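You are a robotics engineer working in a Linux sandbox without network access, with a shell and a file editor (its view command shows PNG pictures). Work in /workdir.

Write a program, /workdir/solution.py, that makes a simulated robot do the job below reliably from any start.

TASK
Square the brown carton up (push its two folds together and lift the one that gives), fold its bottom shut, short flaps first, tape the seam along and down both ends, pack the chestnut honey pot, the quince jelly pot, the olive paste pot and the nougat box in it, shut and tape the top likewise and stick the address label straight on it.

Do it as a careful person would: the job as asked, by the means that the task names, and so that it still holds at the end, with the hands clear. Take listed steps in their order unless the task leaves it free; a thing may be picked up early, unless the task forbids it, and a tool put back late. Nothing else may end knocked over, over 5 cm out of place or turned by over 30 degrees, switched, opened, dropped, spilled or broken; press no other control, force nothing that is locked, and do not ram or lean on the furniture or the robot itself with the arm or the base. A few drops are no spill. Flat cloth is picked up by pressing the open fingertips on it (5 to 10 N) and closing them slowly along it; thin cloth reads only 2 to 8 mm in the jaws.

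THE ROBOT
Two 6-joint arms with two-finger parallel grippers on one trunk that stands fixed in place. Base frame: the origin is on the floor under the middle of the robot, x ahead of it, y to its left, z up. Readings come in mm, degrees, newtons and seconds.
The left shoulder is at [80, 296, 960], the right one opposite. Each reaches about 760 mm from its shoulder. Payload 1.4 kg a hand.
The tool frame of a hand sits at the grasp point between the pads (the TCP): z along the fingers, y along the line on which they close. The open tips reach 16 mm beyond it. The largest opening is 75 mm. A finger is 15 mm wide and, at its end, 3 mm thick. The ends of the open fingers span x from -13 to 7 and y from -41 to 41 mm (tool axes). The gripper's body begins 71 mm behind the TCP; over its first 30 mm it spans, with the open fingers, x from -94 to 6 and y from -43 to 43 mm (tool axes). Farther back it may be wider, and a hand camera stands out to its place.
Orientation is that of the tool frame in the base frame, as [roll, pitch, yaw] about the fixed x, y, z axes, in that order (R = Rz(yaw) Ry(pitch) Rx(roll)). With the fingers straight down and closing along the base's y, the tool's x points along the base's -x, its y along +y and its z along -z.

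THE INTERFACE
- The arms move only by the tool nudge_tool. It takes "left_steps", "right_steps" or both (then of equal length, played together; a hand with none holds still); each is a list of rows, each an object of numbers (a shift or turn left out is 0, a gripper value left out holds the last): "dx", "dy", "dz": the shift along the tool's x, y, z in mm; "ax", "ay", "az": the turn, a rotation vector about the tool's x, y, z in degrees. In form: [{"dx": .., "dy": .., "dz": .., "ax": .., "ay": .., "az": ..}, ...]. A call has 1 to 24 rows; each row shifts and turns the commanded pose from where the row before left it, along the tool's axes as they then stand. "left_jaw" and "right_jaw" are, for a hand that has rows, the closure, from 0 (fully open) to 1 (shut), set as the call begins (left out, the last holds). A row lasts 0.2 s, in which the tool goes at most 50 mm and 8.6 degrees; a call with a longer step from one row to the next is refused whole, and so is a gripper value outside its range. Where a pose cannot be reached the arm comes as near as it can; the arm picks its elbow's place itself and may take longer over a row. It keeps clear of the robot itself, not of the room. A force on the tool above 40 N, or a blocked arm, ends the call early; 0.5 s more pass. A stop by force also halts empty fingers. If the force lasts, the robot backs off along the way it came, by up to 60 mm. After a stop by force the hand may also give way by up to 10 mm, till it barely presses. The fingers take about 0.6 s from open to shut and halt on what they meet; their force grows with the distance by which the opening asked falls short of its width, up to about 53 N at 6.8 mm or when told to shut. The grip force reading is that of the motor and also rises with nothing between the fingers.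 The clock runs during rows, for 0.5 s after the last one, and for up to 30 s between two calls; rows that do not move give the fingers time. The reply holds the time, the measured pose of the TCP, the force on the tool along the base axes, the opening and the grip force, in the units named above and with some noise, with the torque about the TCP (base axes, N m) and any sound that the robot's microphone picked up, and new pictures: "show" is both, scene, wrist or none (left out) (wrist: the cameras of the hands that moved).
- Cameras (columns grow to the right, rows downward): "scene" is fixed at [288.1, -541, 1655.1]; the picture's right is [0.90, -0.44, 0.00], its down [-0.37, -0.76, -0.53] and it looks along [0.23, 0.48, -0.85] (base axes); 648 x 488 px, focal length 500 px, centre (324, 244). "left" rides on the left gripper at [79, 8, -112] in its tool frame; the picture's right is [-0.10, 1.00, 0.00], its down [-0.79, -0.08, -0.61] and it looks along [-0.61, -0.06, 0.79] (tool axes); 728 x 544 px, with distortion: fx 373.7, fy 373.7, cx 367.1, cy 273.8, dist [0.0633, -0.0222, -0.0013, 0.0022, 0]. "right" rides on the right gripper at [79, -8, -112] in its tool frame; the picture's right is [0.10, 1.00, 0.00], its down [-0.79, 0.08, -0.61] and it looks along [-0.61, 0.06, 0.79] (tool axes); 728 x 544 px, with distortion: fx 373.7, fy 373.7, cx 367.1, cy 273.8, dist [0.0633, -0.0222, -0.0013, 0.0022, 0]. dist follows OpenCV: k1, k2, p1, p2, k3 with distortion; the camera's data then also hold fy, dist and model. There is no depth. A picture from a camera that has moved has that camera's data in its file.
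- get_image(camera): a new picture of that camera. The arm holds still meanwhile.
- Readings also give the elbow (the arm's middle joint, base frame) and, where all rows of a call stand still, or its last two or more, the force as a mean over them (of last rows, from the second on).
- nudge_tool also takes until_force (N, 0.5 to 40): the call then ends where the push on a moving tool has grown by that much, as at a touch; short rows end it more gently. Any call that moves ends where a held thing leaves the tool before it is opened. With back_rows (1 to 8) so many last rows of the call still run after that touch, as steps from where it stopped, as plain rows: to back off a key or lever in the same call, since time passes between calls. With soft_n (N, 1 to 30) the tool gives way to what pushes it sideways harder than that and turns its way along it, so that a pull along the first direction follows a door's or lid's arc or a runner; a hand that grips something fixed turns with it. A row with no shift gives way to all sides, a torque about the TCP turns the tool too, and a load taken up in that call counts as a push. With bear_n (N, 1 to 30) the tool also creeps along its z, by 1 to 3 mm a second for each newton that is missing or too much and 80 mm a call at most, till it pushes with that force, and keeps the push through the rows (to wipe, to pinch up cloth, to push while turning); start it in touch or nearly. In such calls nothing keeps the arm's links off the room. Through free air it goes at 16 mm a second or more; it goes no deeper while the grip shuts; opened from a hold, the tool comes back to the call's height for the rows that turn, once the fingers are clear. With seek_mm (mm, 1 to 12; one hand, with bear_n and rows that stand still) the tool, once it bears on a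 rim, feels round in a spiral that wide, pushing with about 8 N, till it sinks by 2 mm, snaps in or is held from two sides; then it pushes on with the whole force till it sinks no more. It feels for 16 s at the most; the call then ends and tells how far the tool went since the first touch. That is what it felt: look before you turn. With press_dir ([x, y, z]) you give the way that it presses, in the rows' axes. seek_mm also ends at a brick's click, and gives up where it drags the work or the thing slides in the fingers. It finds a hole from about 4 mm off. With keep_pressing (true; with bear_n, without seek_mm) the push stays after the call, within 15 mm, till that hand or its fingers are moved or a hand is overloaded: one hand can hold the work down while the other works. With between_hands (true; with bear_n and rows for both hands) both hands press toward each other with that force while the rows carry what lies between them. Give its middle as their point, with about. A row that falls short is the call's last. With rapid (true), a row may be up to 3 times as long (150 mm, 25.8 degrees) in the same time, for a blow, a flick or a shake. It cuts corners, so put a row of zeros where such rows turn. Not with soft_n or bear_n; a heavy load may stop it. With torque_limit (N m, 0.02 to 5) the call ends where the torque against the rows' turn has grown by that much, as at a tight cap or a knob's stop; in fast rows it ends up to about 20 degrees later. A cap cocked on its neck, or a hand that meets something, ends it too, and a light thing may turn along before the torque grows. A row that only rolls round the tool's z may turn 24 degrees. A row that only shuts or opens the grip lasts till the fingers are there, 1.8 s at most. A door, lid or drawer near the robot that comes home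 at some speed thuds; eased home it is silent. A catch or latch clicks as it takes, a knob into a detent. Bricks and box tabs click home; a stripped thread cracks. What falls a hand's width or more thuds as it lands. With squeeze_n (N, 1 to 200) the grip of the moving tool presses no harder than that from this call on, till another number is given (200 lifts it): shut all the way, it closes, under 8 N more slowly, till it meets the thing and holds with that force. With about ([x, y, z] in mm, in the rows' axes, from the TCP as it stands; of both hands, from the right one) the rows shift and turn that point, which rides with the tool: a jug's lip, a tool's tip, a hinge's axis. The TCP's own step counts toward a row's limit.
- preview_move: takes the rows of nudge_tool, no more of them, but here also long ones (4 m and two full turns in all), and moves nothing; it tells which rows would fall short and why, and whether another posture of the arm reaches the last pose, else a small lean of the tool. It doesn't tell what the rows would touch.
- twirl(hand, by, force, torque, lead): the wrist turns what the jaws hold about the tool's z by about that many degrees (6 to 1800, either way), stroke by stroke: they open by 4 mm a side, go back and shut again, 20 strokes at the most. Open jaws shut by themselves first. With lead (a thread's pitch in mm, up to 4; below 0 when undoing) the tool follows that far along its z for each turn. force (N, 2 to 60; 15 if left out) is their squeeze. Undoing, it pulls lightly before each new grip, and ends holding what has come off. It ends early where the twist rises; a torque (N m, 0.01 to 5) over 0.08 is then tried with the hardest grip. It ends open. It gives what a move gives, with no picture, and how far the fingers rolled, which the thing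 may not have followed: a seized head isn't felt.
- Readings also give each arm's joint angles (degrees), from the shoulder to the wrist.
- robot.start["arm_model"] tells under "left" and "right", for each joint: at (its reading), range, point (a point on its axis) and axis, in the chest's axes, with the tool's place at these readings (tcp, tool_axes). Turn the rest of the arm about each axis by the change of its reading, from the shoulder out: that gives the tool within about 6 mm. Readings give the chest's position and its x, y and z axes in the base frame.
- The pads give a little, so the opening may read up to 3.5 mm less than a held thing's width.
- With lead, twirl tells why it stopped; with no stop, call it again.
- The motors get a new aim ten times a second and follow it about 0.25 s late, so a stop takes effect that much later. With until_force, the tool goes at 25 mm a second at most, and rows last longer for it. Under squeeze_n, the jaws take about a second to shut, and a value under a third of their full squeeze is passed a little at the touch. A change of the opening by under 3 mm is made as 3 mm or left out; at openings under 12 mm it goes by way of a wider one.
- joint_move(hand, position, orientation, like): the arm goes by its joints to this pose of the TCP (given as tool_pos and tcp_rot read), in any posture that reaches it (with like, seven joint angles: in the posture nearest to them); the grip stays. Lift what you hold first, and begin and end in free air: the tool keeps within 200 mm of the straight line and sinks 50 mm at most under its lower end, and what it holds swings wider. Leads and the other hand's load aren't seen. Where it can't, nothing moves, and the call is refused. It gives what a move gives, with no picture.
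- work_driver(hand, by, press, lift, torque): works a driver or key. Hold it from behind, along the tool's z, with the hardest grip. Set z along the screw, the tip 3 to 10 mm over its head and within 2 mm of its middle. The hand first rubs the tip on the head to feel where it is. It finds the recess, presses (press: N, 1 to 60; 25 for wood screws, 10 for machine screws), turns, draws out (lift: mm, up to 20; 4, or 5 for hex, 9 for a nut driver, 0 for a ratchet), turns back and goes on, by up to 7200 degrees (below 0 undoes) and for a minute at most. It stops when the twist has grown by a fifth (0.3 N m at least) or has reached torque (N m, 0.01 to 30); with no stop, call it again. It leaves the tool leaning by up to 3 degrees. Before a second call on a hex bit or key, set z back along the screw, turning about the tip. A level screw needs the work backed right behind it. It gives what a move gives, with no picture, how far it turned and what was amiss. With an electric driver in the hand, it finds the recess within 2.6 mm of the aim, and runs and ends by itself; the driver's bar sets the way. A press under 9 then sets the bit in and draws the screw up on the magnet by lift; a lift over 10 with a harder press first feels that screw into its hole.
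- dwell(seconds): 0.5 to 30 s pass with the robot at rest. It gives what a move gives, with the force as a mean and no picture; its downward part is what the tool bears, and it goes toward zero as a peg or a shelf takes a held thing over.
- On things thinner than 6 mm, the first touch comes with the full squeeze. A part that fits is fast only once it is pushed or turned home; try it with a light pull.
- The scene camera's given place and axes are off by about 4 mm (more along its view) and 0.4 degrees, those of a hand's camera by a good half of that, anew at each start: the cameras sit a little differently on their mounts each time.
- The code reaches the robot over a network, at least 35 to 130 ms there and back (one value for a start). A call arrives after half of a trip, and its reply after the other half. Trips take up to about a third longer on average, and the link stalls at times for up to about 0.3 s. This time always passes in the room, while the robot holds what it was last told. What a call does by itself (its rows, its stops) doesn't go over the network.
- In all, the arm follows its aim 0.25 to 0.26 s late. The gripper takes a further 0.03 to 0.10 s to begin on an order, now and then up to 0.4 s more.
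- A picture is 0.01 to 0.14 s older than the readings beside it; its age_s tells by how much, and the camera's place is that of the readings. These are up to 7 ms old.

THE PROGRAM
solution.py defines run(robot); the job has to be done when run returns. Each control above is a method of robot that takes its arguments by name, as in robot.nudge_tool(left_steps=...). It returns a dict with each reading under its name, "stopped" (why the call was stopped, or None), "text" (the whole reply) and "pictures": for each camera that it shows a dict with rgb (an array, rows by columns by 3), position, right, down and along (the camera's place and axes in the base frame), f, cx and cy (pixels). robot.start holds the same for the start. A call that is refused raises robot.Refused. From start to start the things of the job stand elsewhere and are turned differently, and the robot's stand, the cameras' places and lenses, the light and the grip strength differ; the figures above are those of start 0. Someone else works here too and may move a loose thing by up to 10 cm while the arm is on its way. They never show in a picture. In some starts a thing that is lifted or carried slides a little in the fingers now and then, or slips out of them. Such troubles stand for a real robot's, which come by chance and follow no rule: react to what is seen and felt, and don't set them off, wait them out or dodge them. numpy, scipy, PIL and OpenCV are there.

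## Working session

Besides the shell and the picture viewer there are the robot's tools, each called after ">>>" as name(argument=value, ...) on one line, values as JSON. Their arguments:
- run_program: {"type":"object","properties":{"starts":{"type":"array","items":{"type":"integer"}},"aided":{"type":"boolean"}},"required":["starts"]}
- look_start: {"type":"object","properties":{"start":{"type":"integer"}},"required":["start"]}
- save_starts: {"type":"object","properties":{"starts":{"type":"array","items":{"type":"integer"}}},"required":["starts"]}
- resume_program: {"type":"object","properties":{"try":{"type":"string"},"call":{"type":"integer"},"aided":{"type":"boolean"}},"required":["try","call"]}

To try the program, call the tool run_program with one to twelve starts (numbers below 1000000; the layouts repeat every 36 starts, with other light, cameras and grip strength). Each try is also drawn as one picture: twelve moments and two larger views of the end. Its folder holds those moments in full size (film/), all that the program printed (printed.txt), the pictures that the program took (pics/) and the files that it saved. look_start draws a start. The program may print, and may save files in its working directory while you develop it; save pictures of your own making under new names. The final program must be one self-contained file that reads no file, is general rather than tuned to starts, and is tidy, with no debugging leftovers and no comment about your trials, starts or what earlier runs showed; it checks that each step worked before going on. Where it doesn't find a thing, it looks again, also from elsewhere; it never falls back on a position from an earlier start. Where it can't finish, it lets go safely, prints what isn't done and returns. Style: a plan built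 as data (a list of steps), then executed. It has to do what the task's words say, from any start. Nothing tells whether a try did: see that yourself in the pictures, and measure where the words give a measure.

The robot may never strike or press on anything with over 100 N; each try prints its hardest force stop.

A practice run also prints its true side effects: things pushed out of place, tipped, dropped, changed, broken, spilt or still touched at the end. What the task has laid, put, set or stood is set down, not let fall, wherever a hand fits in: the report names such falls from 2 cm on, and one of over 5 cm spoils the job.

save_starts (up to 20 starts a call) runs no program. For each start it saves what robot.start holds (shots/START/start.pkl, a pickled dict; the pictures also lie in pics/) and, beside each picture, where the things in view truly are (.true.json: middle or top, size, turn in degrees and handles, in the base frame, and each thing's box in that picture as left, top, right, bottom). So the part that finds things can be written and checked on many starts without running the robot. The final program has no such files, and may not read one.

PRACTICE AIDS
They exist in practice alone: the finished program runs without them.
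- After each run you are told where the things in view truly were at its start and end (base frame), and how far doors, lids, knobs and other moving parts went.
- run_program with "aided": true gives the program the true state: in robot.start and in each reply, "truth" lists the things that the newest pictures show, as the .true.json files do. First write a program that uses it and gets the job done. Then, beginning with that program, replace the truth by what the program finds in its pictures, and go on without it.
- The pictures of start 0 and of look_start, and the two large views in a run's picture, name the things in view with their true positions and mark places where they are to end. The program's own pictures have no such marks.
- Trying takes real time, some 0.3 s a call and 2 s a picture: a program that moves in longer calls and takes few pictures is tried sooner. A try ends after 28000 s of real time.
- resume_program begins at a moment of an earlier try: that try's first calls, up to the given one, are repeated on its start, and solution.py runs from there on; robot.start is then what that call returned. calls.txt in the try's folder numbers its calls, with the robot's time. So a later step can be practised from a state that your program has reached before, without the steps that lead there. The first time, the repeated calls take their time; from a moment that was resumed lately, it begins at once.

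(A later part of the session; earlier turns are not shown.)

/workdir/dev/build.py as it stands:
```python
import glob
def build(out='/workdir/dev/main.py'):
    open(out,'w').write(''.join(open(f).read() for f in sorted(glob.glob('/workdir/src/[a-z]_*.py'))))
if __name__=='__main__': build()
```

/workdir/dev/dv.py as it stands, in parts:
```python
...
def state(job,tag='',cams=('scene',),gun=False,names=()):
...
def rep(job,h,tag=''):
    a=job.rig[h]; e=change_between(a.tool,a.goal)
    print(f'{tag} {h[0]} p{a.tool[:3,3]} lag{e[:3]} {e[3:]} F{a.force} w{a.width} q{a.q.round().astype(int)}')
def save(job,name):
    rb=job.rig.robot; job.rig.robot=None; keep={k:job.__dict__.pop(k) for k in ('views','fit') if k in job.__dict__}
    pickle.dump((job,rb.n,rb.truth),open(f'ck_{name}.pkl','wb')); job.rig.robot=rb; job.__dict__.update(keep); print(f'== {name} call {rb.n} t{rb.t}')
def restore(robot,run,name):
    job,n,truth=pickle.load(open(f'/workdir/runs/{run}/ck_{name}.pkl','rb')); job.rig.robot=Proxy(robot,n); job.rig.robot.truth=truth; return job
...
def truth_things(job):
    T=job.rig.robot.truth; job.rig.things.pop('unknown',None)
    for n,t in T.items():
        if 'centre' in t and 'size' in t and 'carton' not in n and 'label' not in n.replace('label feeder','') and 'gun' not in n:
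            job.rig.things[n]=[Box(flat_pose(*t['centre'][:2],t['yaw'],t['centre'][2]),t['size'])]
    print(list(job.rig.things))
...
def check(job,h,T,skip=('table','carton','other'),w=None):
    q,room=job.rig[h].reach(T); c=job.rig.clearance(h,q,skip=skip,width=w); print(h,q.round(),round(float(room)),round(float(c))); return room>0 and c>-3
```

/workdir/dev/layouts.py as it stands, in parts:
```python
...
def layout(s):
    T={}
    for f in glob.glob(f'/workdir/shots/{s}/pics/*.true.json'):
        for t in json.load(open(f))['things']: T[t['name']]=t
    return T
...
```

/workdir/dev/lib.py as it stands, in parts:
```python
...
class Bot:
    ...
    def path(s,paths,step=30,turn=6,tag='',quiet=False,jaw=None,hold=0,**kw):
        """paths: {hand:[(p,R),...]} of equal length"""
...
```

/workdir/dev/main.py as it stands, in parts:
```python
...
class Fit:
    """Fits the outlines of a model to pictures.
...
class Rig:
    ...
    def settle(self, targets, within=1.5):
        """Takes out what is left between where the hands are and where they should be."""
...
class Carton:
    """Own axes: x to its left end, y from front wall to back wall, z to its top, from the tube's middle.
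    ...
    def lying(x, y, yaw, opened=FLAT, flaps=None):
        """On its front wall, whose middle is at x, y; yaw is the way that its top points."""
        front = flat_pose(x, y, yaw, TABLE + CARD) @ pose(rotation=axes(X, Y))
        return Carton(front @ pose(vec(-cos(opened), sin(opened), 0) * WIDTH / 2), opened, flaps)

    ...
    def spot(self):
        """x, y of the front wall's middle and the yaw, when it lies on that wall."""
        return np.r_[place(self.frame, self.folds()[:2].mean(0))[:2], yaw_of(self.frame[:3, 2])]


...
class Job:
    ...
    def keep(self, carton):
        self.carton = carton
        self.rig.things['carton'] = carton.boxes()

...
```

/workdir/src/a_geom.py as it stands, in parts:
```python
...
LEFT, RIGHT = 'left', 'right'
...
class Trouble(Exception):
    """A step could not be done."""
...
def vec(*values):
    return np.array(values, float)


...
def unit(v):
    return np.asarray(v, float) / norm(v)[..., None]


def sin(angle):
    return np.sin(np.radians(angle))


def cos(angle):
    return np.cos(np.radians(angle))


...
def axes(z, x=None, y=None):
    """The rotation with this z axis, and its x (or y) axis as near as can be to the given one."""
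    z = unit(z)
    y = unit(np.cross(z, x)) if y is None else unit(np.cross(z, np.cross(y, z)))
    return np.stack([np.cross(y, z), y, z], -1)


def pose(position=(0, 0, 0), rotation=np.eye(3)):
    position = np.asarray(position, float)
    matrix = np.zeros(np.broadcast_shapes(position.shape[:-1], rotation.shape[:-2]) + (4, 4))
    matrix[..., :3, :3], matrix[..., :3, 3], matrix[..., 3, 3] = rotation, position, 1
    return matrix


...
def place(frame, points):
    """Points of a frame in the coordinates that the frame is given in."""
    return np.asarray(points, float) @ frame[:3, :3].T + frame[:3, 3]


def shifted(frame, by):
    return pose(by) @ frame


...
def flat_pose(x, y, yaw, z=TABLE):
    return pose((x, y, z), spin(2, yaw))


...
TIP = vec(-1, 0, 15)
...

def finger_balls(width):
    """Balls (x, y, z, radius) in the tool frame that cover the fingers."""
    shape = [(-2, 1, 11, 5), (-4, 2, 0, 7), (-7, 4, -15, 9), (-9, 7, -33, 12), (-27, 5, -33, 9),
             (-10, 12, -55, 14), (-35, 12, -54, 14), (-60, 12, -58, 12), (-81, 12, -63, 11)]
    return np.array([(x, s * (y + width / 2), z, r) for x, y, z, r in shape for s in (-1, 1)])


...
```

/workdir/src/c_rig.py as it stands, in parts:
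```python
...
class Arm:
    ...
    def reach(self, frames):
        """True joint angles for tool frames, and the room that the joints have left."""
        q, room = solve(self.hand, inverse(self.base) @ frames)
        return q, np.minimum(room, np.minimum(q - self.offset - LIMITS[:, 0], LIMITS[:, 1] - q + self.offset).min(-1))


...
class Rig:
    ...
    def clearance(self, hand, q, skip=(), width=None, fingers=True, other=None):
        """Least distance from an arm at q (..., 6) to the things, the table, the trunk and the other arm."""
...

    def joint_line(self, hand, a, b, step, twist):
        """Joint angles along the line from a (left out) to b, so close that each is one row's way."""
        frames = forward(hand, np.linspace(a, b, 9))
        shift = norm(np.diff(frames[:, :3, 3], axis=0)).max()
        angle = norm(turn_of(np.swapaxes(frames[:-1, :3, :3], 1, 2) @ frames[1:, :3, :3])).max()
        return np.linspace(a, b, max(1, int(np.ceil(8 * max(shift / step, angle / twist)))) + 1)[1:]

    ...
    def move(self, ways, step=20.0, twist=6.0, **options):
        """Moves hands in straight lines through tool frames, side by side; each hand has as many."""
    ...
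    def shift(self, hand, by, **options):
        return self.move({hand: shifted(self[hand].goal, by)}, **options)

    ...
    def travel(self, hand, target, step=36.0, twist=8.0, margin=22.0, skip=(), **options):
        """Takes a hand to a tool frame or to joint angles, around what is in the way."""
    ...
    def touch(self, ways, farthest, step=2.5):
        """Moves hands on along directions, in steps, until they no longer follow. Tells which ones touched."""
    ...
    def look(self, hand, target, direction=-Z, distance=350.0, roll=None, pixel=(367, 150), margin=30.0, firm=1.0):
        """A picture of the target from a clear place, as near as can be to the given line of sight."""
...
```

View /workdir/start0/pics/000_scene.png

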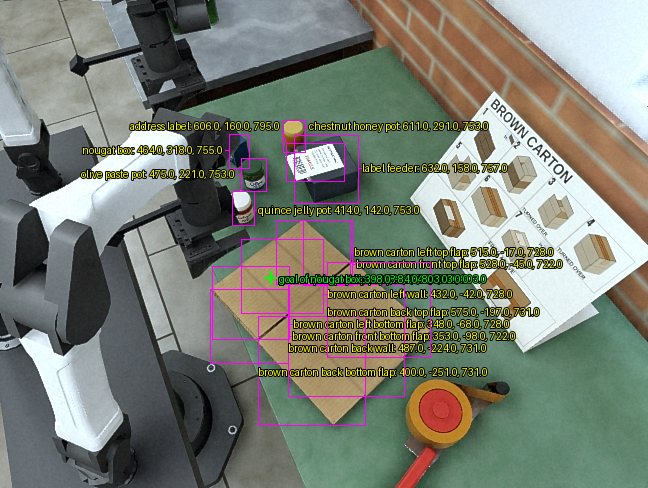

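```bash
cd /workdir; ls runs/012_start5; for r in 011 012 013 014 015 017 018; do echo "=== $r"; cut -c1-170 runs/${r}_start5/printed.txt | tail -22; done
```

```text
calls.txt
ck_down.pkl
ck_half.pkl
film
film.png
pics
printed.txt
solution.py
=== 011
down #36 | fB0 lB0 rB-0 C[368, -72, 722] y-85 t0 lw2 bT0 lT0 rT-0
== down call 36 t63.4
push l p[345.8  53.2 734. ] lag[  2.6 -17.1  -2.5] [-3.5 -0.4  1.4] F[-1.4 10.5 10.7] w0.0 q[ 33  44 104  25  80  35]
push r p[ 368.1 -358.8  728. ] lag[2.4 4.1 0.2] [ 0.6 -0.2 -0.4] F[ 2.6 -5.2  2. ] w0.0 q[-26  61  87  58  52 -38]
push #38 | bB0 fB0 lB0 rB-0 C[368, -72, 722] y-85 t0 lw2 bT0 fT0 lT0
lift l p[345.8  53.2 734. ] lag[  2.6 -17.1  -2.5] [-3.5 -0.4  1.4] F[-1.4  9.8 12.1] w0.0 q[ 33  44 104  25  80  35]
lift r p[ 368.2 -352.9  738.2] lag[2.  3.4 3.4] [ 0.9  0.1 -0.7] F[ 2.8 -1.5 -2. ] w0.0 q[-25  58  89  57  52 -37]
lift #40 | bB0 fB0 lB0 rB-0 C[368, -68, 724] y-85 t1 lw2 bT0 fT0 lT0
20 l p[345.4  52.  733.7] lag[  3.3 -21.9  -2.2] [-5.  -0.4  1.6] F[ 0.5 12.6 16.9] w0.0 q[ 34  45 103  26  82  36]
20 r p[ 369.1 -341.7  779.2] lag[0.6 2.6 3.6] [ 1.1  0.4 -0.5] F[ 0.9 -1.1 -2.3] w0.0 q[-23  51  92  60  52 -35]
20 #42 | bB0 fB0 lB0 rB-0 C[367, -58, 736] y-85 t7 lw2 bT0 fT0 lT0
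  STOP#43 stopped in row 9 (left hand): the force on the tool passed its limit at 42 N (the readings are from after the 
60 l p[346.1  51.  734.2] lag[0. 0. 0.] [0. 0. 0.] F[-2.4  2.2  3.6] w0.0 q[ 30  43 109  18  74  35]
60 r p[ 367.4 -325.5  824.6] lag[0. 0. 0.] [0. 0. 0.] F[-2.5  0.3  1. ] w0.0 q[-21  44  94  65  51 -33]
60 #44 | bB0 fB0 lB0 rB-0 C[368, -66, 722] y-85 t0 lw2 bT0 fT0 lT0
  STOP#45 stopped in row 6 (left hand): the force on the tool passed its limit at 46 N (the readings are from after the 
90 l p[345.6  50.9 733.9] lag[0. 0. 0.] [0. 0. 0.] F[-1.8  4.3  6.6] w0.0 q[ 29  43 110  15  71  35]
90 r p[ 367.8 -315.3  838.1] lag[0. 0. 0.] [0. 0. 0.] F[-3.7  1.4  0.8] w0.0 q[-20  41  95  65  50 -32]
90 #46 | bB0 fB0 lB0 rB-0 C[368, -66, 722] y-85 t0 lw2 bT0 fT0 lT0
== sq call 46 t73.2
free #48 | fB0 lB0 rB-0 C[368, -66, 722] y-85 t0 lw2 bT0 fT0 lT0
later #49 | fB0 lB0 rB-0 C[368, -66, 722] y-85 t0 lw2 bT0 fT0 lT0
=== 012
 r p[ 370.1 -371.6  726.6] lag[ 1.4 -1.1 -7.9] [-0.6 -0.9  0.5] F[-2.8 -0.9  7.3] w0.0 q[-27  63  83  62  52 -40]
tip z [349.7  46.6 718.8] [ 370.4 -360.8  716. ]
== down call 39 t67.6
 l p[348.5  49.4 733.9] lag[-0.7 -2.1 -4.2] [-0.2  0.   0.3] F[1.5 2.3 9.9] w0.0 q[ 33  45 104  25  80  36]
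 r p[ 370.4 -371.5  728.2] lag[-0.3 -0.   0.4] [-0.   0.3  0.2] F[ 1.7 -1.6 -1.9] w0.0 q[-28  63  83  61  52 -40]
['right']
 l p[348.5  49.5 733.9] lag[-0.7 -2.2 -4.2] [-0.2  0.   0.3] F[1.1 2.5 8.4] w0.0 q[ 33  45 104  25  80  36]
 r p[ 365.4 -339.9  728.1] lag[ 2.2 12.3  0.4] [ 2.5  0.4 -1.3] F[  2.2 -12.4   7.5] w0.0 q[-23  58  92  53  53 -35]
met #52 | bB0 fB0 lB0 rB-0 lw2 bT0 fT0 lT0
push l p[348.6  49.4 733.9] lag[-0.8 -2.1 -4.2] [-0.2  0.   0.3] F[ 2.   2.4 10.1] w0.0 q[ 33  45 104  25  80  36]
push r p[ 364.9 -340.4  728.7] lag[-0.3 10.2  3.2] [ 2.5  0.7 -0.8] F[ 3.1 -9.5  2.9] w0.0 q[-23  57  94  51  53 -35]
push #54 | bB0 fB0 lB0 rB-0 lw2 bT0 fT0 lT0
lift l p[348.5  49.4 733.9] lag[-0.7 -2.1 -4.2] [-0.2  0.   0.3] F[1.1 3.5 8.4] w0.0 q[ 33  45 104  25  80  36]
lift r p[ 365.9 -340.   733.4] lag[-1.6 14.8 11.1] [ 4.4  2.  -1.9] F[ 2.5 -9.6 -2.2] w0.0 q[-22  55  96  50  54 -34]
lift #56 | bB0 fB0 lB0 rB-0 lw2 bT0 fT0 lT0
25 l p[348.4  49.8 734. ] lag[-0.6 -2.4 -4.3] [-0.3 -0.2  0. ] F[1.1 3.9 8.4] w0.0 q[ 33  45 104  25  80  37]
25 r p[ 372.6 -335.5  768.4] lag[-9.2 26.5 18.2] [ 7.3  4.7 -3. ] F[  3.1 -14.2  -1.1] w0.0 q[-20  47  98  51  55 -33]
25 #58 | bB0 fB-0 lB0 rB-0 lw2 bT0 fT-0 lT0
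45 l p[348.3  52.5 733.8] lag[-0.5 -5.2 -4.1] [-0.8 -0.4 -0.2] F[ 1.8  5.5 11.3] w0.0 q[ 33  45 104  25  81  37]
45 r p[ 374.  -324.9  798.2] lag[-12.3  45.5  27.4] [13.3  5.9 -5.1] F[  3.6 -23.9   1.8] w0.0 q[-16  39 101  50  60 -29]
45 #60 | bB0 fB-0 lB0 rB-0 lw2 bT0 fT-0 lT0
== half call 60 t85.3
=== 013
 l p[348.7  49.9 734. ] lag[-0.9 -2.6 -4.3] [-0.2  0.   0.3] F[1.1 2.3 7.2] w0.0 q[ 33  45 104  25  80  36]
 r p[ 362.7 -338.2  727.5] lag[ 4.5 18.6  1. ] [ 4.1 -0.  -1.8] F[  1.1 -18.8  12.5] w0.0 q[-22  57  94  52  54 -33]
0 #43 | bB0 fB0 lB0 rB-0 lw2 bT0 fT0 lT0
 l p[348.7  50.  734. ] lag[-0.9 -2.7 -4.3] [-0.3 -0.   0.3] F[0.4 3.3 8.1] w0.0 q[ 33  45 104  25  81  36]
 r p[ 361.3 -335.8  727.2] lag[ 5.4 24.2  1.3] [ 5.7 -0.3 -2.4] F[  1.4 -24.1  16.8] w0.0 q[-21  56  95  51  55 -32]
1 #45 | bB0 fB0 lB0 rB-0 lw2 bT0 fT0 lT0
 l p[348.6  50.3 734. ] lag[-0.8 -2.9 -4.3] [-0.3 -0.1  0.3] F[1.1 3.  6.9] w0.0 q[ 33  45 104  25  80  36]
 r p[ 361.2 -334.4  726.8] lag[ 5.1 30.7  1.8] [ 7.4 -0.2 -2.8] F[  2.5 -28.6  22.4] w0.0 q[-20  55  96  49  57 -31]
2 #47 | bB0 fB0 lB0 rB-0 lw2 bT0 fT0 lT0
  STOP#48 stopped in row 3 (right hand): the force on the tool passed its limit at 42 N (the readings are from after the
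 l p[348.   57.4 734.6] lag[ -0.2 -10.   -4.9] [-1.9 -0.3  0.3] F[2.6 4.7 8.6] w0.0 q[ 33  44 104  26  82  36]
 r p[ 363.  -333.5  729.1] lag[0. 0. 0.] [0. 0. 0.] F[-1.  -0.6  6. ] w0.0 q[-20  54  97  48  57 -30]
3 #49 | bB0 fB-0 lB0 rB-0 lw2 bT0 fT0 lT0
=== 014
 l p[347.6  55.2 734.1] lag[ 0.2 -7.8 -4.5] [-1.6 -0.4 -0.2] F[ 1.7  6.8 13.4] w0.0 q[ 33  45 104  26  81  37]
 r p[ 373.9 -321.5  793.6] lag[-12.5  49.1  28.1] [14.4  6.  -5.3] F[  3.7 -24.7   3.1] w0.0 q[-15  39 103  49  61 -28]
0 #63 | bB0 fB-0 lB0 rB-0 C[369, -50, 740] y-84 t10 lw2 bT0 fT-0 lT0
 l p[346.9  59.  733.9] lag[  0.9 -11.6  -4.2] [-2.5 -0.6 -0.2] F[ 2.4  8.4 15.1] w0.0 q[ 33  45 104  26  82  36]
 r p[ 374.9 -317.5  788.7] lag[-13.9  52.1  28.9] [15.4  6.3 -5.3] F[  4.4 -25.5   2.4] w0.0 q[-14  38 104  46  62 -27]
1 #65 | bB0 fB-0 lB0 rB-0 C[369, -46, 739] y-84 t9 lw2 bT0 fT-0 lT0
 l p[345.9  63.1 734. ] lag[  1.8 -15.7  -4.3] [-3.7 -0.6 -0.2] F[ 1.9 10.  16.9] w0.0 q[ 33  44 104  27  83  36]
 r p[ 375.  -313.3  783.3] lag[-14.5  54.9  30.3] [16.4  6.5 -5.6] F[  4.  -25.5   1.6] w0.0 q[-13  38 105  44  63 -26]
2 #67 | bB0 fB-0 lB0 rB-0 C[368, -41, 737] y-84 t8 lw2 bT0 fT-0 lT0
 l p[345.3  67.8 733.9] lag[  2.5 -20.4  -4.2] [-4.9 -0.8 -0. ] F[ 1.9 10.7 17.6] w0.0 q[ 32  44 104  28  84  36]
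 r p[ 376.  -308.2  778.9] lag[-15.8  56.8  30.8] [16.9  6.7 -5.4] F[  4.4 -26.7   2.1] w0.0 q[-12  38 106  42  63 -25]
3 #69 | bB0 fB-0 lB0 rB-0 C[368, -36, 736] y-83 t7 lw2 bT0 fT-0 lT0
 l p[343.7  72.8 733.7] lag[  4.1 -25.5  -4. ] [-6.1 -0.9  0.2] F[ 1.7 11.4 19.4] w0.0 q[ 32  44 104  29  85  35]
 r p[ 376.4 -303.   774. ] lag[-16.6  58.6  31.7] [17.6  7.  -5.4] F[  4.3 -27.2   2.5] w0.0 q[-11  38 107  40  63 -23]
4 #71 | bB0 fB-0 lB0 rB-0 C[367, -31, 734] y-83 t6 lw2 bT0 fT-0 lT0
 l p[342.2  77.5 733.5] lag[  5.6 -30.2  -3.8] [-7.4 -1.1  0.5] F[ 2.7 12.7 20.7] w0.0 q[ 32  44 104  30  86  35]
 r p[ 376.6 -297.8  768.9] lag[-17.2  60.4  32.7] [18.2  7.3 -5.3] F[  4.5 -28.3   0.8] w0.0 q[-10  39 108  38  64 -22]
5 #73 | bB0 fB-0 lB0 rB-0 C[366, -26, 733] y-83 t6 lw2 bT0 fT-0 lT0
 l p[340.6  82.  733.7] lag[  7.2 -34.6  -4. ] [-8.6 -1.3  0.7] F[ 1.8 13.5 22. ] w0.0 q[ 32  44 104  31  87  35]
 r p[ 377.3 -292.6  764.9] lag[-18.4  62.1  32.8] [19.   7.5 -5.1] F[  4.  -27.5   2.4] w0.0 q[ -9  39 109  36  64 -21]
6 #75 | bB0 fB-0 lB0 rB-0 C[365, -21, 731] y-82 t5 lw2 bT0 fT-0 lT0
=== 015
 l p[344.1  64.  734. ] lag[  4.7 -34.6  -2.8] [-8.4 -0.8  0.9] F[ 0.1 15.5 18.5] w0.0 q[ 34  46 100  32  87  37]
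 r p[ 370.3 -309.3  800.4] lag[-9.4 44.9 25.2] [13.4  5.  -4.8] F[  4.5 -23.3   2.3] w0.0 q[-14  37 104  49  60 -26]
2.1
 l p[342.6  65.8 733.9] lag[  6.5 -42.4  -2.2] [-10.7  -0.9   1.4] F[ 1.2 17.7 17.8] w0.0 q[35 46 99 34 89 37]
 r p[ 370.8 -306.5  798. ] lag[-10.2  47.1  27.6] [14.4  5.2 -5. ] F[  5.  -23.9   2.2] w0.0 q[-13  37 104  48  61 -25]
2.1
 l p[340.9  67.6 734.4] lag[  8.6 -50.2  -2.3] [-12.4  -1.    1.8] F[ 0.3 19.2 16.9] w0.0 q[35 47 98 36 90 37]
 r p[ 371.4 -303.4  798.4] lag[-11.1  49.   27.2] [14.6  5.2 -4.9] F[  3.5 -23.5   3.9] w0.0 q[-13  37 105  47  61 -24]
2.1
 l p[338.2  70.4 734.3] lag[ 11.6 -58.9  -1.6] [-14.7  -1.5   2.5] F[ 0.1 20.7 17. ] w0.0 q[36 48 97 38 92 37]
 r p[ 373.8 -299.2  796.8] lag[-13.7  49.8  28.8] [14.9  5.9 -4.8] F[  4.8 -26.1   1.9] w0.0 q[-12  36 105  46  61 -24]
2.1
 l p[336.4  71.6 734.7] lag[ 13.8 -66.2  -1.5] [-16.5  -1.8   3. ] F[-0.6 22.4 16.7] w0.0 q[37 48 96 40 93 37]
 r p[ 374.9 -296.2  796.3] lag[-15.2  51.8  29.3] [15.7  6.4 -4.8] F[  5.6 -28.    3. ] w0.0 q[-11  36 106  44  62 -23]
2.1
 l p[332.4  74.2 735.2] lag[ 18.1 -74.7  -1.5] [-18.6  -2.6   3.5] F[-1.2 24.8 13.4] w0.0 q[37 49 95 42 94 37]
 r p[ 377.1 -291.6  795.6] lag[-17.6  52.2  30. ] [15.9  6.8 -4.6] F[  4.7 -27.3   2.4] w0.0 q[-10  36 106  43  62 -22]
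2.1
 l p[328.5  76.6 736. ] lag[ 22.4 -83.2  -1.9] [-20.7  -3.7   4.1] F[-4.2 27.1 10. ] w0.0 q[38 50 93 45 95 38]
 r p[ 378.4 -287.8  795.4] lag[-19.3  53.4  30.3] [16.4  7.6 -4.6] F[  4.9 -27.4   2.4] w0.0 q[-10  35 107  42  62 -21]
2.1
end #80 | bB0 lB0 rB-0 C[356, -20, 741] y-80 t10 lw2 bT0 fT-0 lT0
=== 017
['carton', 'chestnut honey pot', 'quince jelly pot', 'olive paste pot', 'nougat box']
 l p[334.1  46.2 733.4] lag[-1.7 -0.1 -3.1] [0.7 0.3 0.8] F[3.4 1.3 5.4] w0.0 q[ 29  41 117   7  68  35]
 r p[ 354.  -369.1  732.4] lag[ 1.6 -0.5  0.7] [-0.1 -0.1  0.4] F[ 3.3 -1.5 -3. ] w0.0 q[-27  56  94  54  56 -37]
== down call 40 t68.7
8 2.0 [368.0, -33.0, 729.0] [384.0, -222.0, 731.0] [-1.3  0.1 -0.1] lag-3 F[2.1 1.8 2.5] [ 3.7 21.5 -2.2] lag11 F[-2.7 -3.5  1.6]
9 2.0 [368.0, -32.0, 729.0] [381.0, -222.0, 731.0] [-0.7  1.  -0.1] lag-4 F[0.1 0.7 2.9] [-1.1 23.  -3.1] lag13 F[ 3.5 -7.   1. ]
10 2.0 [367.0, -32.0, 729.0] [380.0, -222.0, 731.0] [-0.8  0.9 -0.2] lag-5 F[-2.6  4.5  4.3] [ -1.9  23.5 -10.8] lag16 F[ 1.7 -8.4  0.7]
11 2.0 [368.0, -32.0, 730.0] [381.0, -221.0, 736.0] [-0.9  1.4 -0.4] lag-6 F[0.  2.4 4.5] [-0.2 23.8 -4.1] lag20 F[ 2.8 -9.9 -1.9]
12 2.0 [368.0, -32.0, 731.0] [381.0, -221.0, 737.0] [-0.9  1.1 -0.3] lag-7 F[-1.7  4.4  4.2] [-0.6 24.7 -2.4] lag22 F[  3.5 -11.7  -3.4]
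13 2.0 [367.0, -31.0, 730.0] [379.0, -221.0, 736.0] [-0.7  1.6 -0.3] lag-9 F[-3.3  6.3  5.4] [-3.  25.8 -2.5] lag25 F[  3.2 -14.2  -1.7]
14 2.0 [368.0, -30.0, 731.0] [380.0, -220.0, 737.0] [-0.5  2.1 -0.2] lag-11 F[-2.4  6.2  5.1] [-1.1 26.9 -1.3] lag27 F[  3.  -12.9  -1.4]
15 2.0 [368.0, -30.0, 730.0] [381.0, -220.0, 736.0] [-0.7  2.1 -0.4] lag-13 F[1.9 6.  8.2] [-0.9 27.3 -2.8] lag30 F[  3.2 -15.9  -1.1]
16 2.0 [368.0, -30.0, 730.0] [381.0, -220.0, 736.0] [-0.8  1.9 -0.6] lag-14 F[-2.   9.   9.9] [-0.9 27.9 -2.9] lag33 F[  2.4 -17.5  -1.1]
17 2.0 [368.0, -30.0, 730.0] [381.0, -220.0, 736.0] [-1.2  1.6 -0.5] lag-16 F[ 1.1  9.6 10.5] [-1.1 28.2 -3.5] lag37 F[  3.2 -18.7  -2.9]
18 2.0 [368.0, -30.0, 730.0] [380.0, -220.0, 735.0] [-1.2  1.5 -0.6] lag-17 F[-0.6 11.  10.9] [-2.  28.5 -3.9] lag40 F[  3.1 -19.8  -2.2]
19 2.0 [368.0, -30.0, 730.0] [382.0, -220.0, 736.0] [-0.9  1.7 -0.7] lag-19 F[-5.3 11.7 13.3] [ 0.1 29.7 -3.5] lag42 F[  2.6 -22.6  -1.4]
20 2.0 [368.0, -30.0, 730.0] [382.0, -219.0, 736.0] [-1.   1.4 -0.5] lag-20 F[-6.1 12.4 12. ] [ 0.5 29.8 -3.2] lag46 F[  0.4 -21.5   0.2]
21 2.0 [368.0, -30.0, 730.0] [381.0, -220.0, 735.0] [-1.3  1.2 -0.5] lag-21 F[-1.1 12.8 12.9] [-2.8 30.8 -4.1] lag48 F[  5.3 -25.4  -2.2]
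end #78 | bB0 fB0 lB0 rB-0 C[370, -60, 724] y-86 t1 lw2 bT0 fT0 lT0 rT-0
== end call 78 t94.0
=== 018
['carton', 'chestnut honey pot', 'quince jelly pot', 'olive paste pot', 'nougat box']
left [47. 78. 39. 39. 71. 55.] 14 76
right [ 43.  14. 167. -17. 103. -52.] 8 -4
Traceback (most recent call last):
  File "solution.py", line 11, in run
    assert check(job,LEFT,L0,w=0) and check(job,RIGHT,R0,w=40)
           ^^^^^^^^^^^^^^^^^^^^^^^^^^^^^^^^^^^^^^^^^^^^^^^^^^^
AssertionError
```

```bash
cd /workdir/dev; python layouts.py; python -c "
from layouts import *
T=layout(0); print([n for n in T if 'carton' not in n]); 
for n in T:
    if 'carton' not in n: print({k:v for k,v in T[n].items() if k not in ('box',)})
print(T['brown carton']); print(T['brown carton back bottom flap'])
"
```

```text
['chestnut honey pot', 'quince jelly pot', 'olive paste pot', 'nougat box', 'address label', 'label feeder']
{'name': 'chestnut honey pot', 'centre': [611.0, 291.0, 753.0], 'size': [52.0, 52.0, 66.0], 'yaw': 149.0, 'tilt': 0, 'foot_top_z': [720.0, 786.0]}
{'name': 'quince jelly pot', 'centre': [414.0, 142.0, 753.0], 'size': [52.0, 52.0, 66.0], 'yaw': -2.0, 'tilt': 0, 'foot_top_z': [720.0, 786.0]}
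{'name': 'olive paste pot', 'centre': [475.0, 221.0, 753.0], 'size': [52.0, 52.0, 66.0], 'yaw': -7.0, 'tilt': 0, 'foot_top_z': [720.0, 786.0]}
{'name': 'nougat box', 'centre': [464.0, 318.0, 755.0], 'size': [60.0, 40.0, 70.0], 'yaw': 105.0, 'tilt': 0, 'foot_top_z': [720.0, 790.0]}
{'name': 'address label', 'centre': [606.0, 160.0, 795.0], 'size': [76.0, 114.0, 0.0], 'yaw': -95.0, 'tilt': 0, 'foot_top_z': [794.0, 796.0]}
{'name': 'label feeder', 'centre': [632.0, 158.0, 757.0], 'size': [120.0, 118.0, 75.0], 'yaw': -95.0, 'tilt': 0, 'foot_top_z': [720.0, 795.0]}
{'name': 'brown carton', 'centre': [441.0, -71.0, 722.0], 'size': [220.0, 101.0, 4.0], 'yaw': -73.0, 'tilt': 0, 'foot_top_z': [720.0, 723.0], 'box': [163, 138, 227, 220]}
{'name': 'brown carton back bottom flap', 'centre': [400.0, -251.0, 731.0], 'handles': [[380.0, -294.0, 731.0]], 'moves': 'turns', 'axis': [0.29, -0.96, 0.0], 'pivot': [439.0, -239.0, 731.0], 'now': 0.0, 'shut_open': [90.0, 0.0], 'box': [-3, 148, 44, 216]}
```

View /workdir/v/a.png

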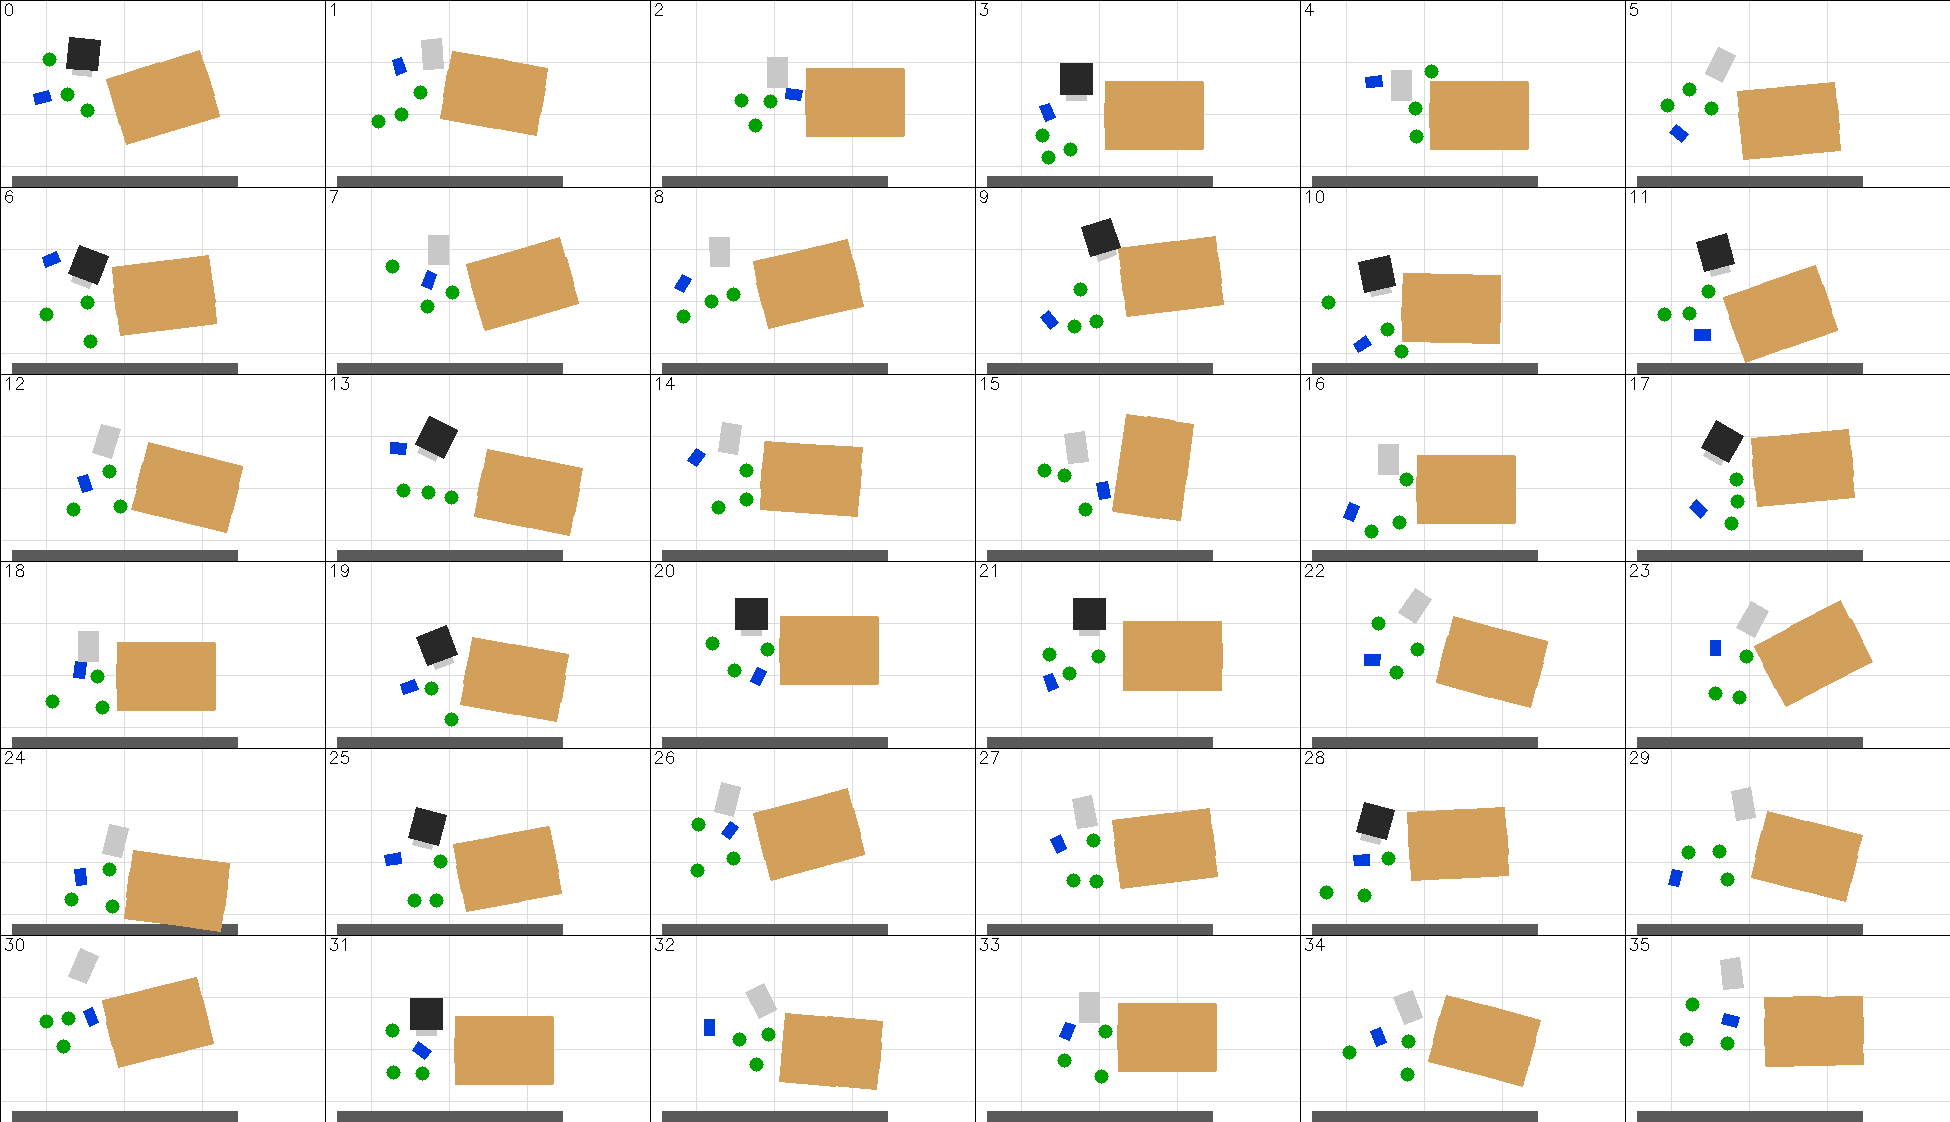

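```bash
cd /workdir; python - <<'E'
import re
p='src/c_rig.py'; s=open(p).read()
s=s.replace('''    def joint_line(self, hand''','''    def choose(self, hand, ways, cost, skip=(), width=None, fingers=True, margin=15.0, other=None, most=250):
        """Of many ways (n, k, 4, 4) to do a thing, the cheapest that the hand can follow in the clear: its index."""
        q, room = self[hand].reach(ways)
        room = room.min(1)
        cost = cost + 3 * np.maximum(14 - room, 0) + 0.5 * np.maximum(np.abs(q[..., 4] - 90).max(1) - 50, 0)
        jumps = np.abs(np.diff(q, axis=1)).max((1, 2), initial=0)
        order = np.array([k for k in np.argsort(cost) if room[k] > 3 and jumps[k] < 100][:most], int)
        if len(order):
            gap = np.concatenate([self.clearance(hand, q[part], skip, width, fingers, other).min(1)
                                  for part in np.array_split(order, len(order) // 40 + 1)])
            best = (cost[order] + 4 * np.maximum(margin - gap, 0) + 1e3 * (gap < 0)).argmin()
            self.chosen = (room[order[best]], gap[best], cost[order[best]])
            if gap[best] >= 0:
                return order[best]
        raise Trouble(f'the {hand} hand has no room at {ways[0, 0, :3, 3].round()}')

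    def joint_line(self, hand''')
open(p,'w').write(s)
p='src/a_geom.py'; s=open(p).read()
s=s.replace('''def finger_balls(width):''','''def by_tip(point, rotation, tip=TIP):
    """The tool frame that has the fingertips, or another of its points, at this place."""
    return pose(point - rotation @ tip, rotation)


def finger_balls(width):''')
open(p,'w').write(s)
E
python dev/build.py
cat >> dev/dv.py <<'E'
def tilts(rig,n,z,spread,x=None):
    zz=unit(unit(z)+rig.random.normal(0,1,(n,3))*rig.random.uniform(0,spread,(n,1)))
    R=axes(zz,rig.random.normal(0,1,(n,3)) if x is None else np.broadcast_to(x,(n,3))+rig.random.normal(0,spread,(n,3)))
    return R,np.degrees(np.arccos(np.clip(zz@unit(z),-1,1)))
def spot_of(job):
    x,y,yaw=job.carton.spot(); F=flat_pose(x,y,yaw,0)
    return (lambda s,u,z: place(F,[u,110-s,z])),F[:3,0],F[:3,1]
def now(job,*names):
    T=job.rig.robot.truth; return [T.get('brown carton '+n,{}).get('now') for n in names]
E
cat > solution.py <<'E'
import sys; sys.path.insert(0,'/workdir/dev')
from dv import *
def run(robot):
    job=restore(robot,'021_start5','survey'); rig=job.rig; truth_things(job)
    P,t,l=spot_of(job)
    R,c=tilts(rig,3000,-Z,.5)
    a=P(185,10,732.5); b=a+t*70
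    ways=np.stack([by_tip(p,R) for p in (a+Z*30,a,b)],1)
    k=rig.choose(LEFT,ways,c,skip=('carton','table'),width=0); print(rig.chosen); W=ways[k]
    rig.travel(LEFT,W[0],jaws={LEFT:0}); rig.move({LEFT:shifted(W[1],Z*7)}); print(rig.touch({LEFT:-Z},20)); rep(job,LEFT,'touch'); print('tip',place(rig[LEFT].tool,TIP))
    p0=place(rig[LEFT].tool,TIP)
    rig.shift(LEFT,t*72,step=10); rep(job,LEFT,'drag')
    d=place(rig[LEFT].tool,TIP)-p0; d[2]=0
    vs=state(job,'dragged',cams=('scene',))
    v=rig.look(RIGHT,P(250,-40,730),X*.3-Z,300)
    f=Fit(flat_shape,job.carton.spot()+np.r_[d[:2],0],(10,10,4),[v]+vs,24); print(f.values,f.quality,job.carton.spot()+np.r_[d[:2],0])
    job.keep(Carton.lying(*f.values)); save(job,'dragged')
    P,t,l=spot_of(job)
    for tilt in (40,35,30,25,20):
      for sg in (1,-1):
        z=t*sin(tilt)-Z*cos(tilt); up=t*cos(tilt)+Z*sin(tilt)
        R=axes(z,y=up*sg); T=by_tip(P(255,-145,724),R,vec(-1,-sg*20,15))
        print(tilt,sg,end=' '); check(job,RIGHT,T,skip=('table','carton'),w=40)
E
```

```text
(no output)
```

>>> resume_program(try="021_start5", call=43, aided=true)

```text
start 5: the program ran to its end; ended at 91 s after 13 calls; force stops 0; side effects: pacco back is still touched; picture: runs/022_start5/film.png
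truly, at the start (base frame, mm): brown carton middle [368.0, -72.0, 722.0], turned -85.0 degrees; chestnut honey pot middle [424.0, 147.0, 753.0], turned -100.0 degrees; brown carton inside top [324.0, -76.0, 803.0], turned -85.0 degrees; quince jelly pot middle [435.0, 317.0, 753.0], turned -91.0 degrees; olive paste pot middle [496.0, 233.0, 753.0], turned 62.0 degrees; nougat box middle [328.0, 273.0, 755.0], turned -130.0 degrees; address label middle [591.0, 113.0, 795.0], turned -116.0 degrees; brown carton left bottom flap middle [279.0, -49.0, 728.0], turned to 0.0 degrees (shut 90.0, open 0.0); brown carton front bottom flap middle [277.0, -79.0, 722.0], turned to 0.0 degrees (shut 90.0, open 0.0); brown carton left wall middle [366.0, -42.0, 728.0], turned to 2.0 degrees (shut 90.0, open 0.0); brown carton left top flap middle [453.0, -35.0, 728.0], turned to 0.0 degrees (shut 90.0, open 0.0); brown carton back bottom flap middle [290.0, -239.0, 731.0], turned to 0.0 degrees (shut 90.0, open 0.0); brown carton front top flap middle [459.0, -65.0, 722.0], turned to 0.0 degrees (shut 90.0, open 0.0); brown carton back wall middle [381.0, -232.0, 731.0], turned to 178.0 degrees (shut 90.0, open 0.0); brown carton right bottom flap middle [296.0, -269.0, 725.0], turned to -0.0 degrees (shut 90.0, open 0.0); brown carton right wall middle [383.0, -262.0, 725.0], turned to 2.0 degrees (shut 90.0, open 0.0)
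truly, at the end (base frame, mm): brown carton middle [432.0, -80.0, 722.0], turned -82.0 degrees; chestnut honey pot middle [424.0, 147.0, 753.0], turned -100.0 degrees; brown carton inside top [388.0, -86.0, 803.0], turned -82.0 degrees; quince jelly pot middle [435.0, 317.0, 753.0], turned -91.0 degrees; olive paste pot middle [496.0, 233.0, 753.0], turned 62.0 degrees; nougat box middle [328.0, 273.0, 755.0], turned -130.0 degrees; address label middle [591.0, 113.0, 795.0], turned -116.0 degrees; brown carton back wall middle [455.0, -238.0, 731.0], turned to 178.0 degrees (shut 90.0, open 0.0); brown carton left wall middle [427.0, -50.0, 728.0], turned to 2.0 degrees (shut 90.0, open 0.0); brown carton front top flap middle [522.0, -66.0, 722.0], turned to 0.0 degrees (shut 90.0, open 0.0); brown carton back top flap middle [545.0, -224.0, 731.0], turned to 0.0 degrees (shut 90.0, open 0.0); brown carton front bottom flap middle [341.0, -93.0, 722.0], turned to 0.0 degrees (shut 90.0, open 0.0); brown carton left top flap middle [514.0, -37.0, 728.0], turned to 0.0 degrees (shut 90.0, open 0.0); brown carton back bottom flap middle [365.0, -251.0, 731.0], turned to 0.0 degrees (shut 90.0, open 0.0); brown carton left bottom flap middle [341.0, -63.0, 728.0], turned to 0.0 degrees (shut 90.0, open 0.0); brown carton right bottom flap middle [373.0, -280.0, 725.0], turned to -0.0 degrees (shut 90.0, open 0.0)
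truly, parts that move: brown carton left bottom flap turns from 90 (shut) to 0 (open) degrees: 0 at the start, 0 to 0 on the way, 0 at the end; brown carton front bottom flap turns from 90 (shut) to 0 (open) degrees: 0 at the start, 0 to 0 on the way, 0 at the end; brown carton left wall turns from 90 (shut) to 0 (open) degrees: 2 at the start, 2 to 2 on the way, 2 at the end; brown carton left top flap turns from 90 (shut) to 0 (open) degrees: 0 at the start, 0 to 0 on the way, 0 at the end; brown carton back bottom flap turns from 90 (shut) to 0 (open) degrees: 0 at the start, 0 to 0 on the way, 0 at the end; brown carton front top flap turns from 90 (shut) to 0 (open) degrees: 0 at the start, 0 to 0 on the way, 0 at the end; brown carton back wall turns from 90 (shut) to 0 (open) degrees: 178 at the start, 178 to 178 on the way, 178 at the end; brown carton right bottom flap turns from 90 (shut) to 0 (open) degrees: -0 at the start, -0 to -0 on the way, -0 at the end
['carton', 'chestnut honey pot', 'quince jelly pot', 'olive paste pot', 'nougat box', 'label feeder']
(np.float64(17.174889827189546), np.float64(86.8830758679618), np.float64(15.217739580040824))
['left']
touch l p[ 373.2 -145.9  745.3] lag[ 2.1  0.1 -8.9] [ 0.2 -0.6  0.5] F[-0.8  2.6 12. ] w0.0 q[ 50  61  70  35  92 100]
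tip [ 376.8 -147.6  730.8]
drag l p[ 446.4 -149.2  746.3] lag[ 0.7  9.  -9.9] [ 2.5 -0.3  0.1] F[-6.6  3.5  5.1] w0.0 q[44 74 43 46 90 95]
dragged #54 | bB0 fB0 lB0 C[432, -80, 722] y-82 t0 lw2 bT0 fT0 lT0
[426.1 -81.3   8.1] 0.9702970297029703 [436.6 -77.3   4.4]
== dragged call 56 t90.4
40 1 right [ -0.  37. 177. -73.  85.  84.] -2 6
40 -1 right [ 34.  32. 174. -62. 106. -69.] 1 3
35 1 right [  1.  26. 174. -54.  86.  84.] 1 24
35 -1 right [ 32.  24. 171. -47. 103. -70.] 4 20
30 1 right [  1.  20. 170. -39.  87.  84.] 5 43
30 -1 right [ 30.  20. 167. -34. 100. -70.] 8 36
25 1 right [  2.  17. 165. -26.  87.  84.] 10 46
25 -1 right [ 29.  18. 162. -23.  98. -71.] 13 27
20 1 right [  2.  17. 160. -16.  88.  85.] 15 40
20 -1 right [ 27.  18. 157. -13.  96. -72.] 18 19
```

```bash
cd /workdir; cat > solution.py <<'E'
import sys; sys.path.insert(0,'/workdir/dev')
from dv import *
def run(robot):
    job=restore(robot,'022_start5','dragged'); rig=job.rig
    P,t,l=spot_of(job); tilt=25; sg=1
    z=t*sin(tilt)-Z*cos(tilt); up=t*cos(tilt)+Z*sin(tilt); R=axes(z,y=up*sg); pad=vec(-1,-sg*20,15)
    T=lambda u,zz:by_tip(P(255,u,zz),R,pad)
    rig.travel(RIGHT,T(-148,765),jaws={RIGHT:40},margin=15); rig.move({RIGHT:T(-148,728)}); rig.settle({RIGHT:T(-148,728)})
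    rep(job,RIGHT,'above'); 
    rig.move({RIGHT:T(-148,723.5)}); rep(job,RIGHT,'low'); print(place(rig[RIGHT].tool,pad))
    print(rig.touch({RIGHT:t},35)); rep(job,RIGHT,'met'); p=place(rig[RIGHT].tool,pad); print(p,(p-P(255,0,0))@t)
    state(job,'met',cams=(RIGHT,)); save(job,'met')
    for phi in (10,20,35,50,65):
        r=81-3
        rig.move({RIGHT:T(-50.5-r*cos(phi)+4,724+r*sin(phi))},step=8); rep(job,RIGHT,str(phi)); state(job,str(phi),cams=(RIGHT,))
    save(job,'raised')
E
```

```text
(no output)
```

>>> resume_program(try="022_start5", call=56, aided=true)

```text
start 5: the program ran to its end; ended at 114 s after 30 calls; force stops 0; side effects: pacco back is still touched; picture: runs/023_start5/film.png
truly, at the start (base frame, mm): brown carton middle [368.0, -72.0, 722.0], turned -85.0 degrees; chestnut honey pot middle [424.0, 147.0, 753.0], turned -100.0 degrees; brown carton inside top [324.0, -76.0, 803.0], turned -85.0 degrees; quince jelly pot middle [435.0, 317.0, 753.0], turned -91.0 degrees; olive paste pot middle [496.0, 233.0, 753.0], turned 62.0 degrees; nougat box middle [328.0, 273.0, 755.0], turned -130.0 degrees; address label middle [591.0, 113.0, 795.0], turned -116.0 degrees; brown carton left bottom flap middle [279.0, -49.0, 728.0], turned to 0.0 degrees (shut 90.0, open 0.0); brown carton front bottom flap middle [277.0, -79.0, 722.0], turned to 0.0 degrees (shut 90.0, open 0.0); brown carton left wall middle [366.0, -42.0, 728.0], turned to 2.0 degrees (shut 90.0, open 0.0); brown carton left top flap middle [453.0, -35.0, 728.0], turned to 0.0 degrees (shut 90.0, open 0.0); brown carton back bottom flap middle [290.0, -239.0, 731.0], turned to 0.0 degrees (shut 90.0, open 0.0); brown carton front top flap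 middle [459.0, -65.0, 722.0], turned to 0.0 degrees (shut 90.0, open 0.0); brown carton back wall middle [381.0, -232.0, 731.0], turned to 178.0 degrees (shut 90.0, open 0.0); brown carton right bottom flap middle [296.0, -269.0, 725.0], turned to -0.0 degrees (shut 90.0, open 0.0); brown carton right wall middle [383.0, -262.0, 725.0], turned to 2.0 degrees (shut 90.0, open 0.0)
truly, at the end (base frame, mm): chestnut honey pot middle [424.0, 147.0, 753.0], turned -100.0 degrees; brown carton inside top [390.0, -86.0, 803.0], turned -81.0 degrees; quince jelly pot middle [435.0, 317.0, 753.0], turned -91.0 degrees; olive paste pot middle [496.0, 233.0, 753.0], turned 62.0 degrees; nougat box middle [328.0, 273.0, 755.0], turned -130.0 degrees; address label middle [591.0, 113.0, 795.0], turned -116.0 degrees; brown carton back bottom flap middle [370.0, -251.0, 732.0], turned to -1.2 degrees (shut 90.0, open 0.0); brown carton back wall middle [460.0, -236.0, 731.0], turned to 178.0 degrees (shut 90.0, open 0.0); brown carton left wall middle [429.0, -49.0, 728.0], turned to 2.0 degrees (shut 90.0, open 0.0); brown carton right bottom flap middle [379.0, -280.0, 725.0], turned to -0.0 degrees (shut 90.0, open 0.0); brown carton front top flap middle [524.0, -64.0, 722.0], turned to 0.1 degrees (shut 90.0, open 0.0); brown carton right wall middle [465.0, -266.0, 725.0], turned to 2.0 degrees (shut 90.0, open 0.0); brown carton back top flap middle [550.0, -221.0, 731.0], turned to 0.0 degrees (shut 90.0, open 0.0); brown carton left top flap middle [516.0, -34.0, 728.0], turned to 0.0 degrees (shut 90.0, open 0.0); brown carton left bottom flap middle [343.0, -63.0, 728.0], turned to 0.0 degrees (shut 90.0, open 0.0); label feeder middle [614.0, 102.0, 757.0], turned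 -116.0 degrees
truly, parts that move: brown carton left bottom flap turns from 90 (shut) to 0 (open) degrees: 0 at the start, 0 to 0 on the way, 0 at the end; brown carton front bottom flap turns from 90 (shut) to 0 (open) degrees: 0 at the start, 0 to 0 on the way, 0 at the end; brown carton left wall turns from 90 (shut) to 0 (open) degrees: 2 at the start, 2 to 2 on the way, 2 at the end; brown carton left top flap turns from 90 (shut) to 0 (open) degrees: 0 at the start, 0 to 0 on the way, 0 at the end; brown carton back bottom flap turns from 90 (shut) to 0 (open) degrees: 0 at the start, -4.4 to 0.1 on the way, -1.2 at the end; brown carton front top flap turns from 90 (shut) to 0 (open) degrees: 0 at the start, 0 to 0.1 on the way, 0.1 at the end; brown carton back wall turns from 90 (shut) to 0 (open) degrees: 178 at the start, 178 to 178 on the way, 178 at the end; brown carton right bottom flap turns from 90 (shut) to 0 (open) degrees: -0 at the start, -0 to -0 on the way, -0 at the end
above r p[ 314.9 -242.5  751.1] lag[ 0.7 -1.4 -0.9] [ 0.1  0.4 -0.5] F[ 0.1  0.3 -0.2] w40.0 q[  2  15 166 -26  87  84]
low r p[ 308.9 -242.3  745.7] lag[ 2.7 -0.8 -0.1] [-0.  -0.2 -0.1] F[-0.6  0.9  2.7] w40.0 q[  2  17 166 -27  87  84]
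[ 297.3 -244.9  723.7]
['right']
met r p[ 336.7 -239.1  742.3] lag[9.6 1.  3.3] [ 0.3 -2.  -0.6] F[-7.4 -4.8 12.5] w40.0 q[  3  20 158 -20  88  84]
[ 324.4 -242.   720.6] -123.35103823035298
met #76 | bB0 fB0 lw2 bT0 fT0 lT0 rT-0
== met call 76 t107.2
10 r p[ 333.6 -240.2  757. ] lag[2.5 0.6 2.6] [ 0.5 -0.6 -0.5] F[ 0.8  0.  -3.5] w40.0 q[  3  15 160 -18  88  84]
10 #78 | bB-4 fB0 rB-0 lw2 bT0 fT0 lT0 rT-0
20 r p[ 340.1 -239.4  773. ] lag[-0.6  0.3 -0.3] [ 0.4  0.7 -0.4] F[ 0.7 -0.9 -2.7] w40.0 q[  3  10 159 -14  88  85]
20 #80 | bB-1 fB0 lw2 bT0 fT0 lT0 rT-0
35 r p[ 350.7 -237.7  791.3] lag[-1.9 -0.1 -0.5] [ 0.4  0.7 -0.4] F[ 0.8 -0.3 -1.8] w40.0 q[  3   6 155  -6  88  85]
35 #82 | bB-1 fB0 lw2 bT0 fT0 lT0 rT-0
50 r p[ 363.1 -235.5  805.6] lag[-0.7 -0.4  0.2] [ 0.2  0.6 -0.5] F[ 0.2  0.4 -2.2] w40.0 q[  3   5 151  -1  88  85]
50 #84 | bB-1 fB0 lw2 bT0 fT0 lT0 rT-0
65 r p[ 380.4 -232.6  817.6] lag[-1.  -0.8 -0.9] [ 0.1  0.7 -0.5] F[-1.9 -0.6  1.1] w40.0 q[  4   6 146   3  88  85]
65 #86 | bB-1 lw2 bT0 fT0 lT0 rT-0
== raised call 86 t113.7
```

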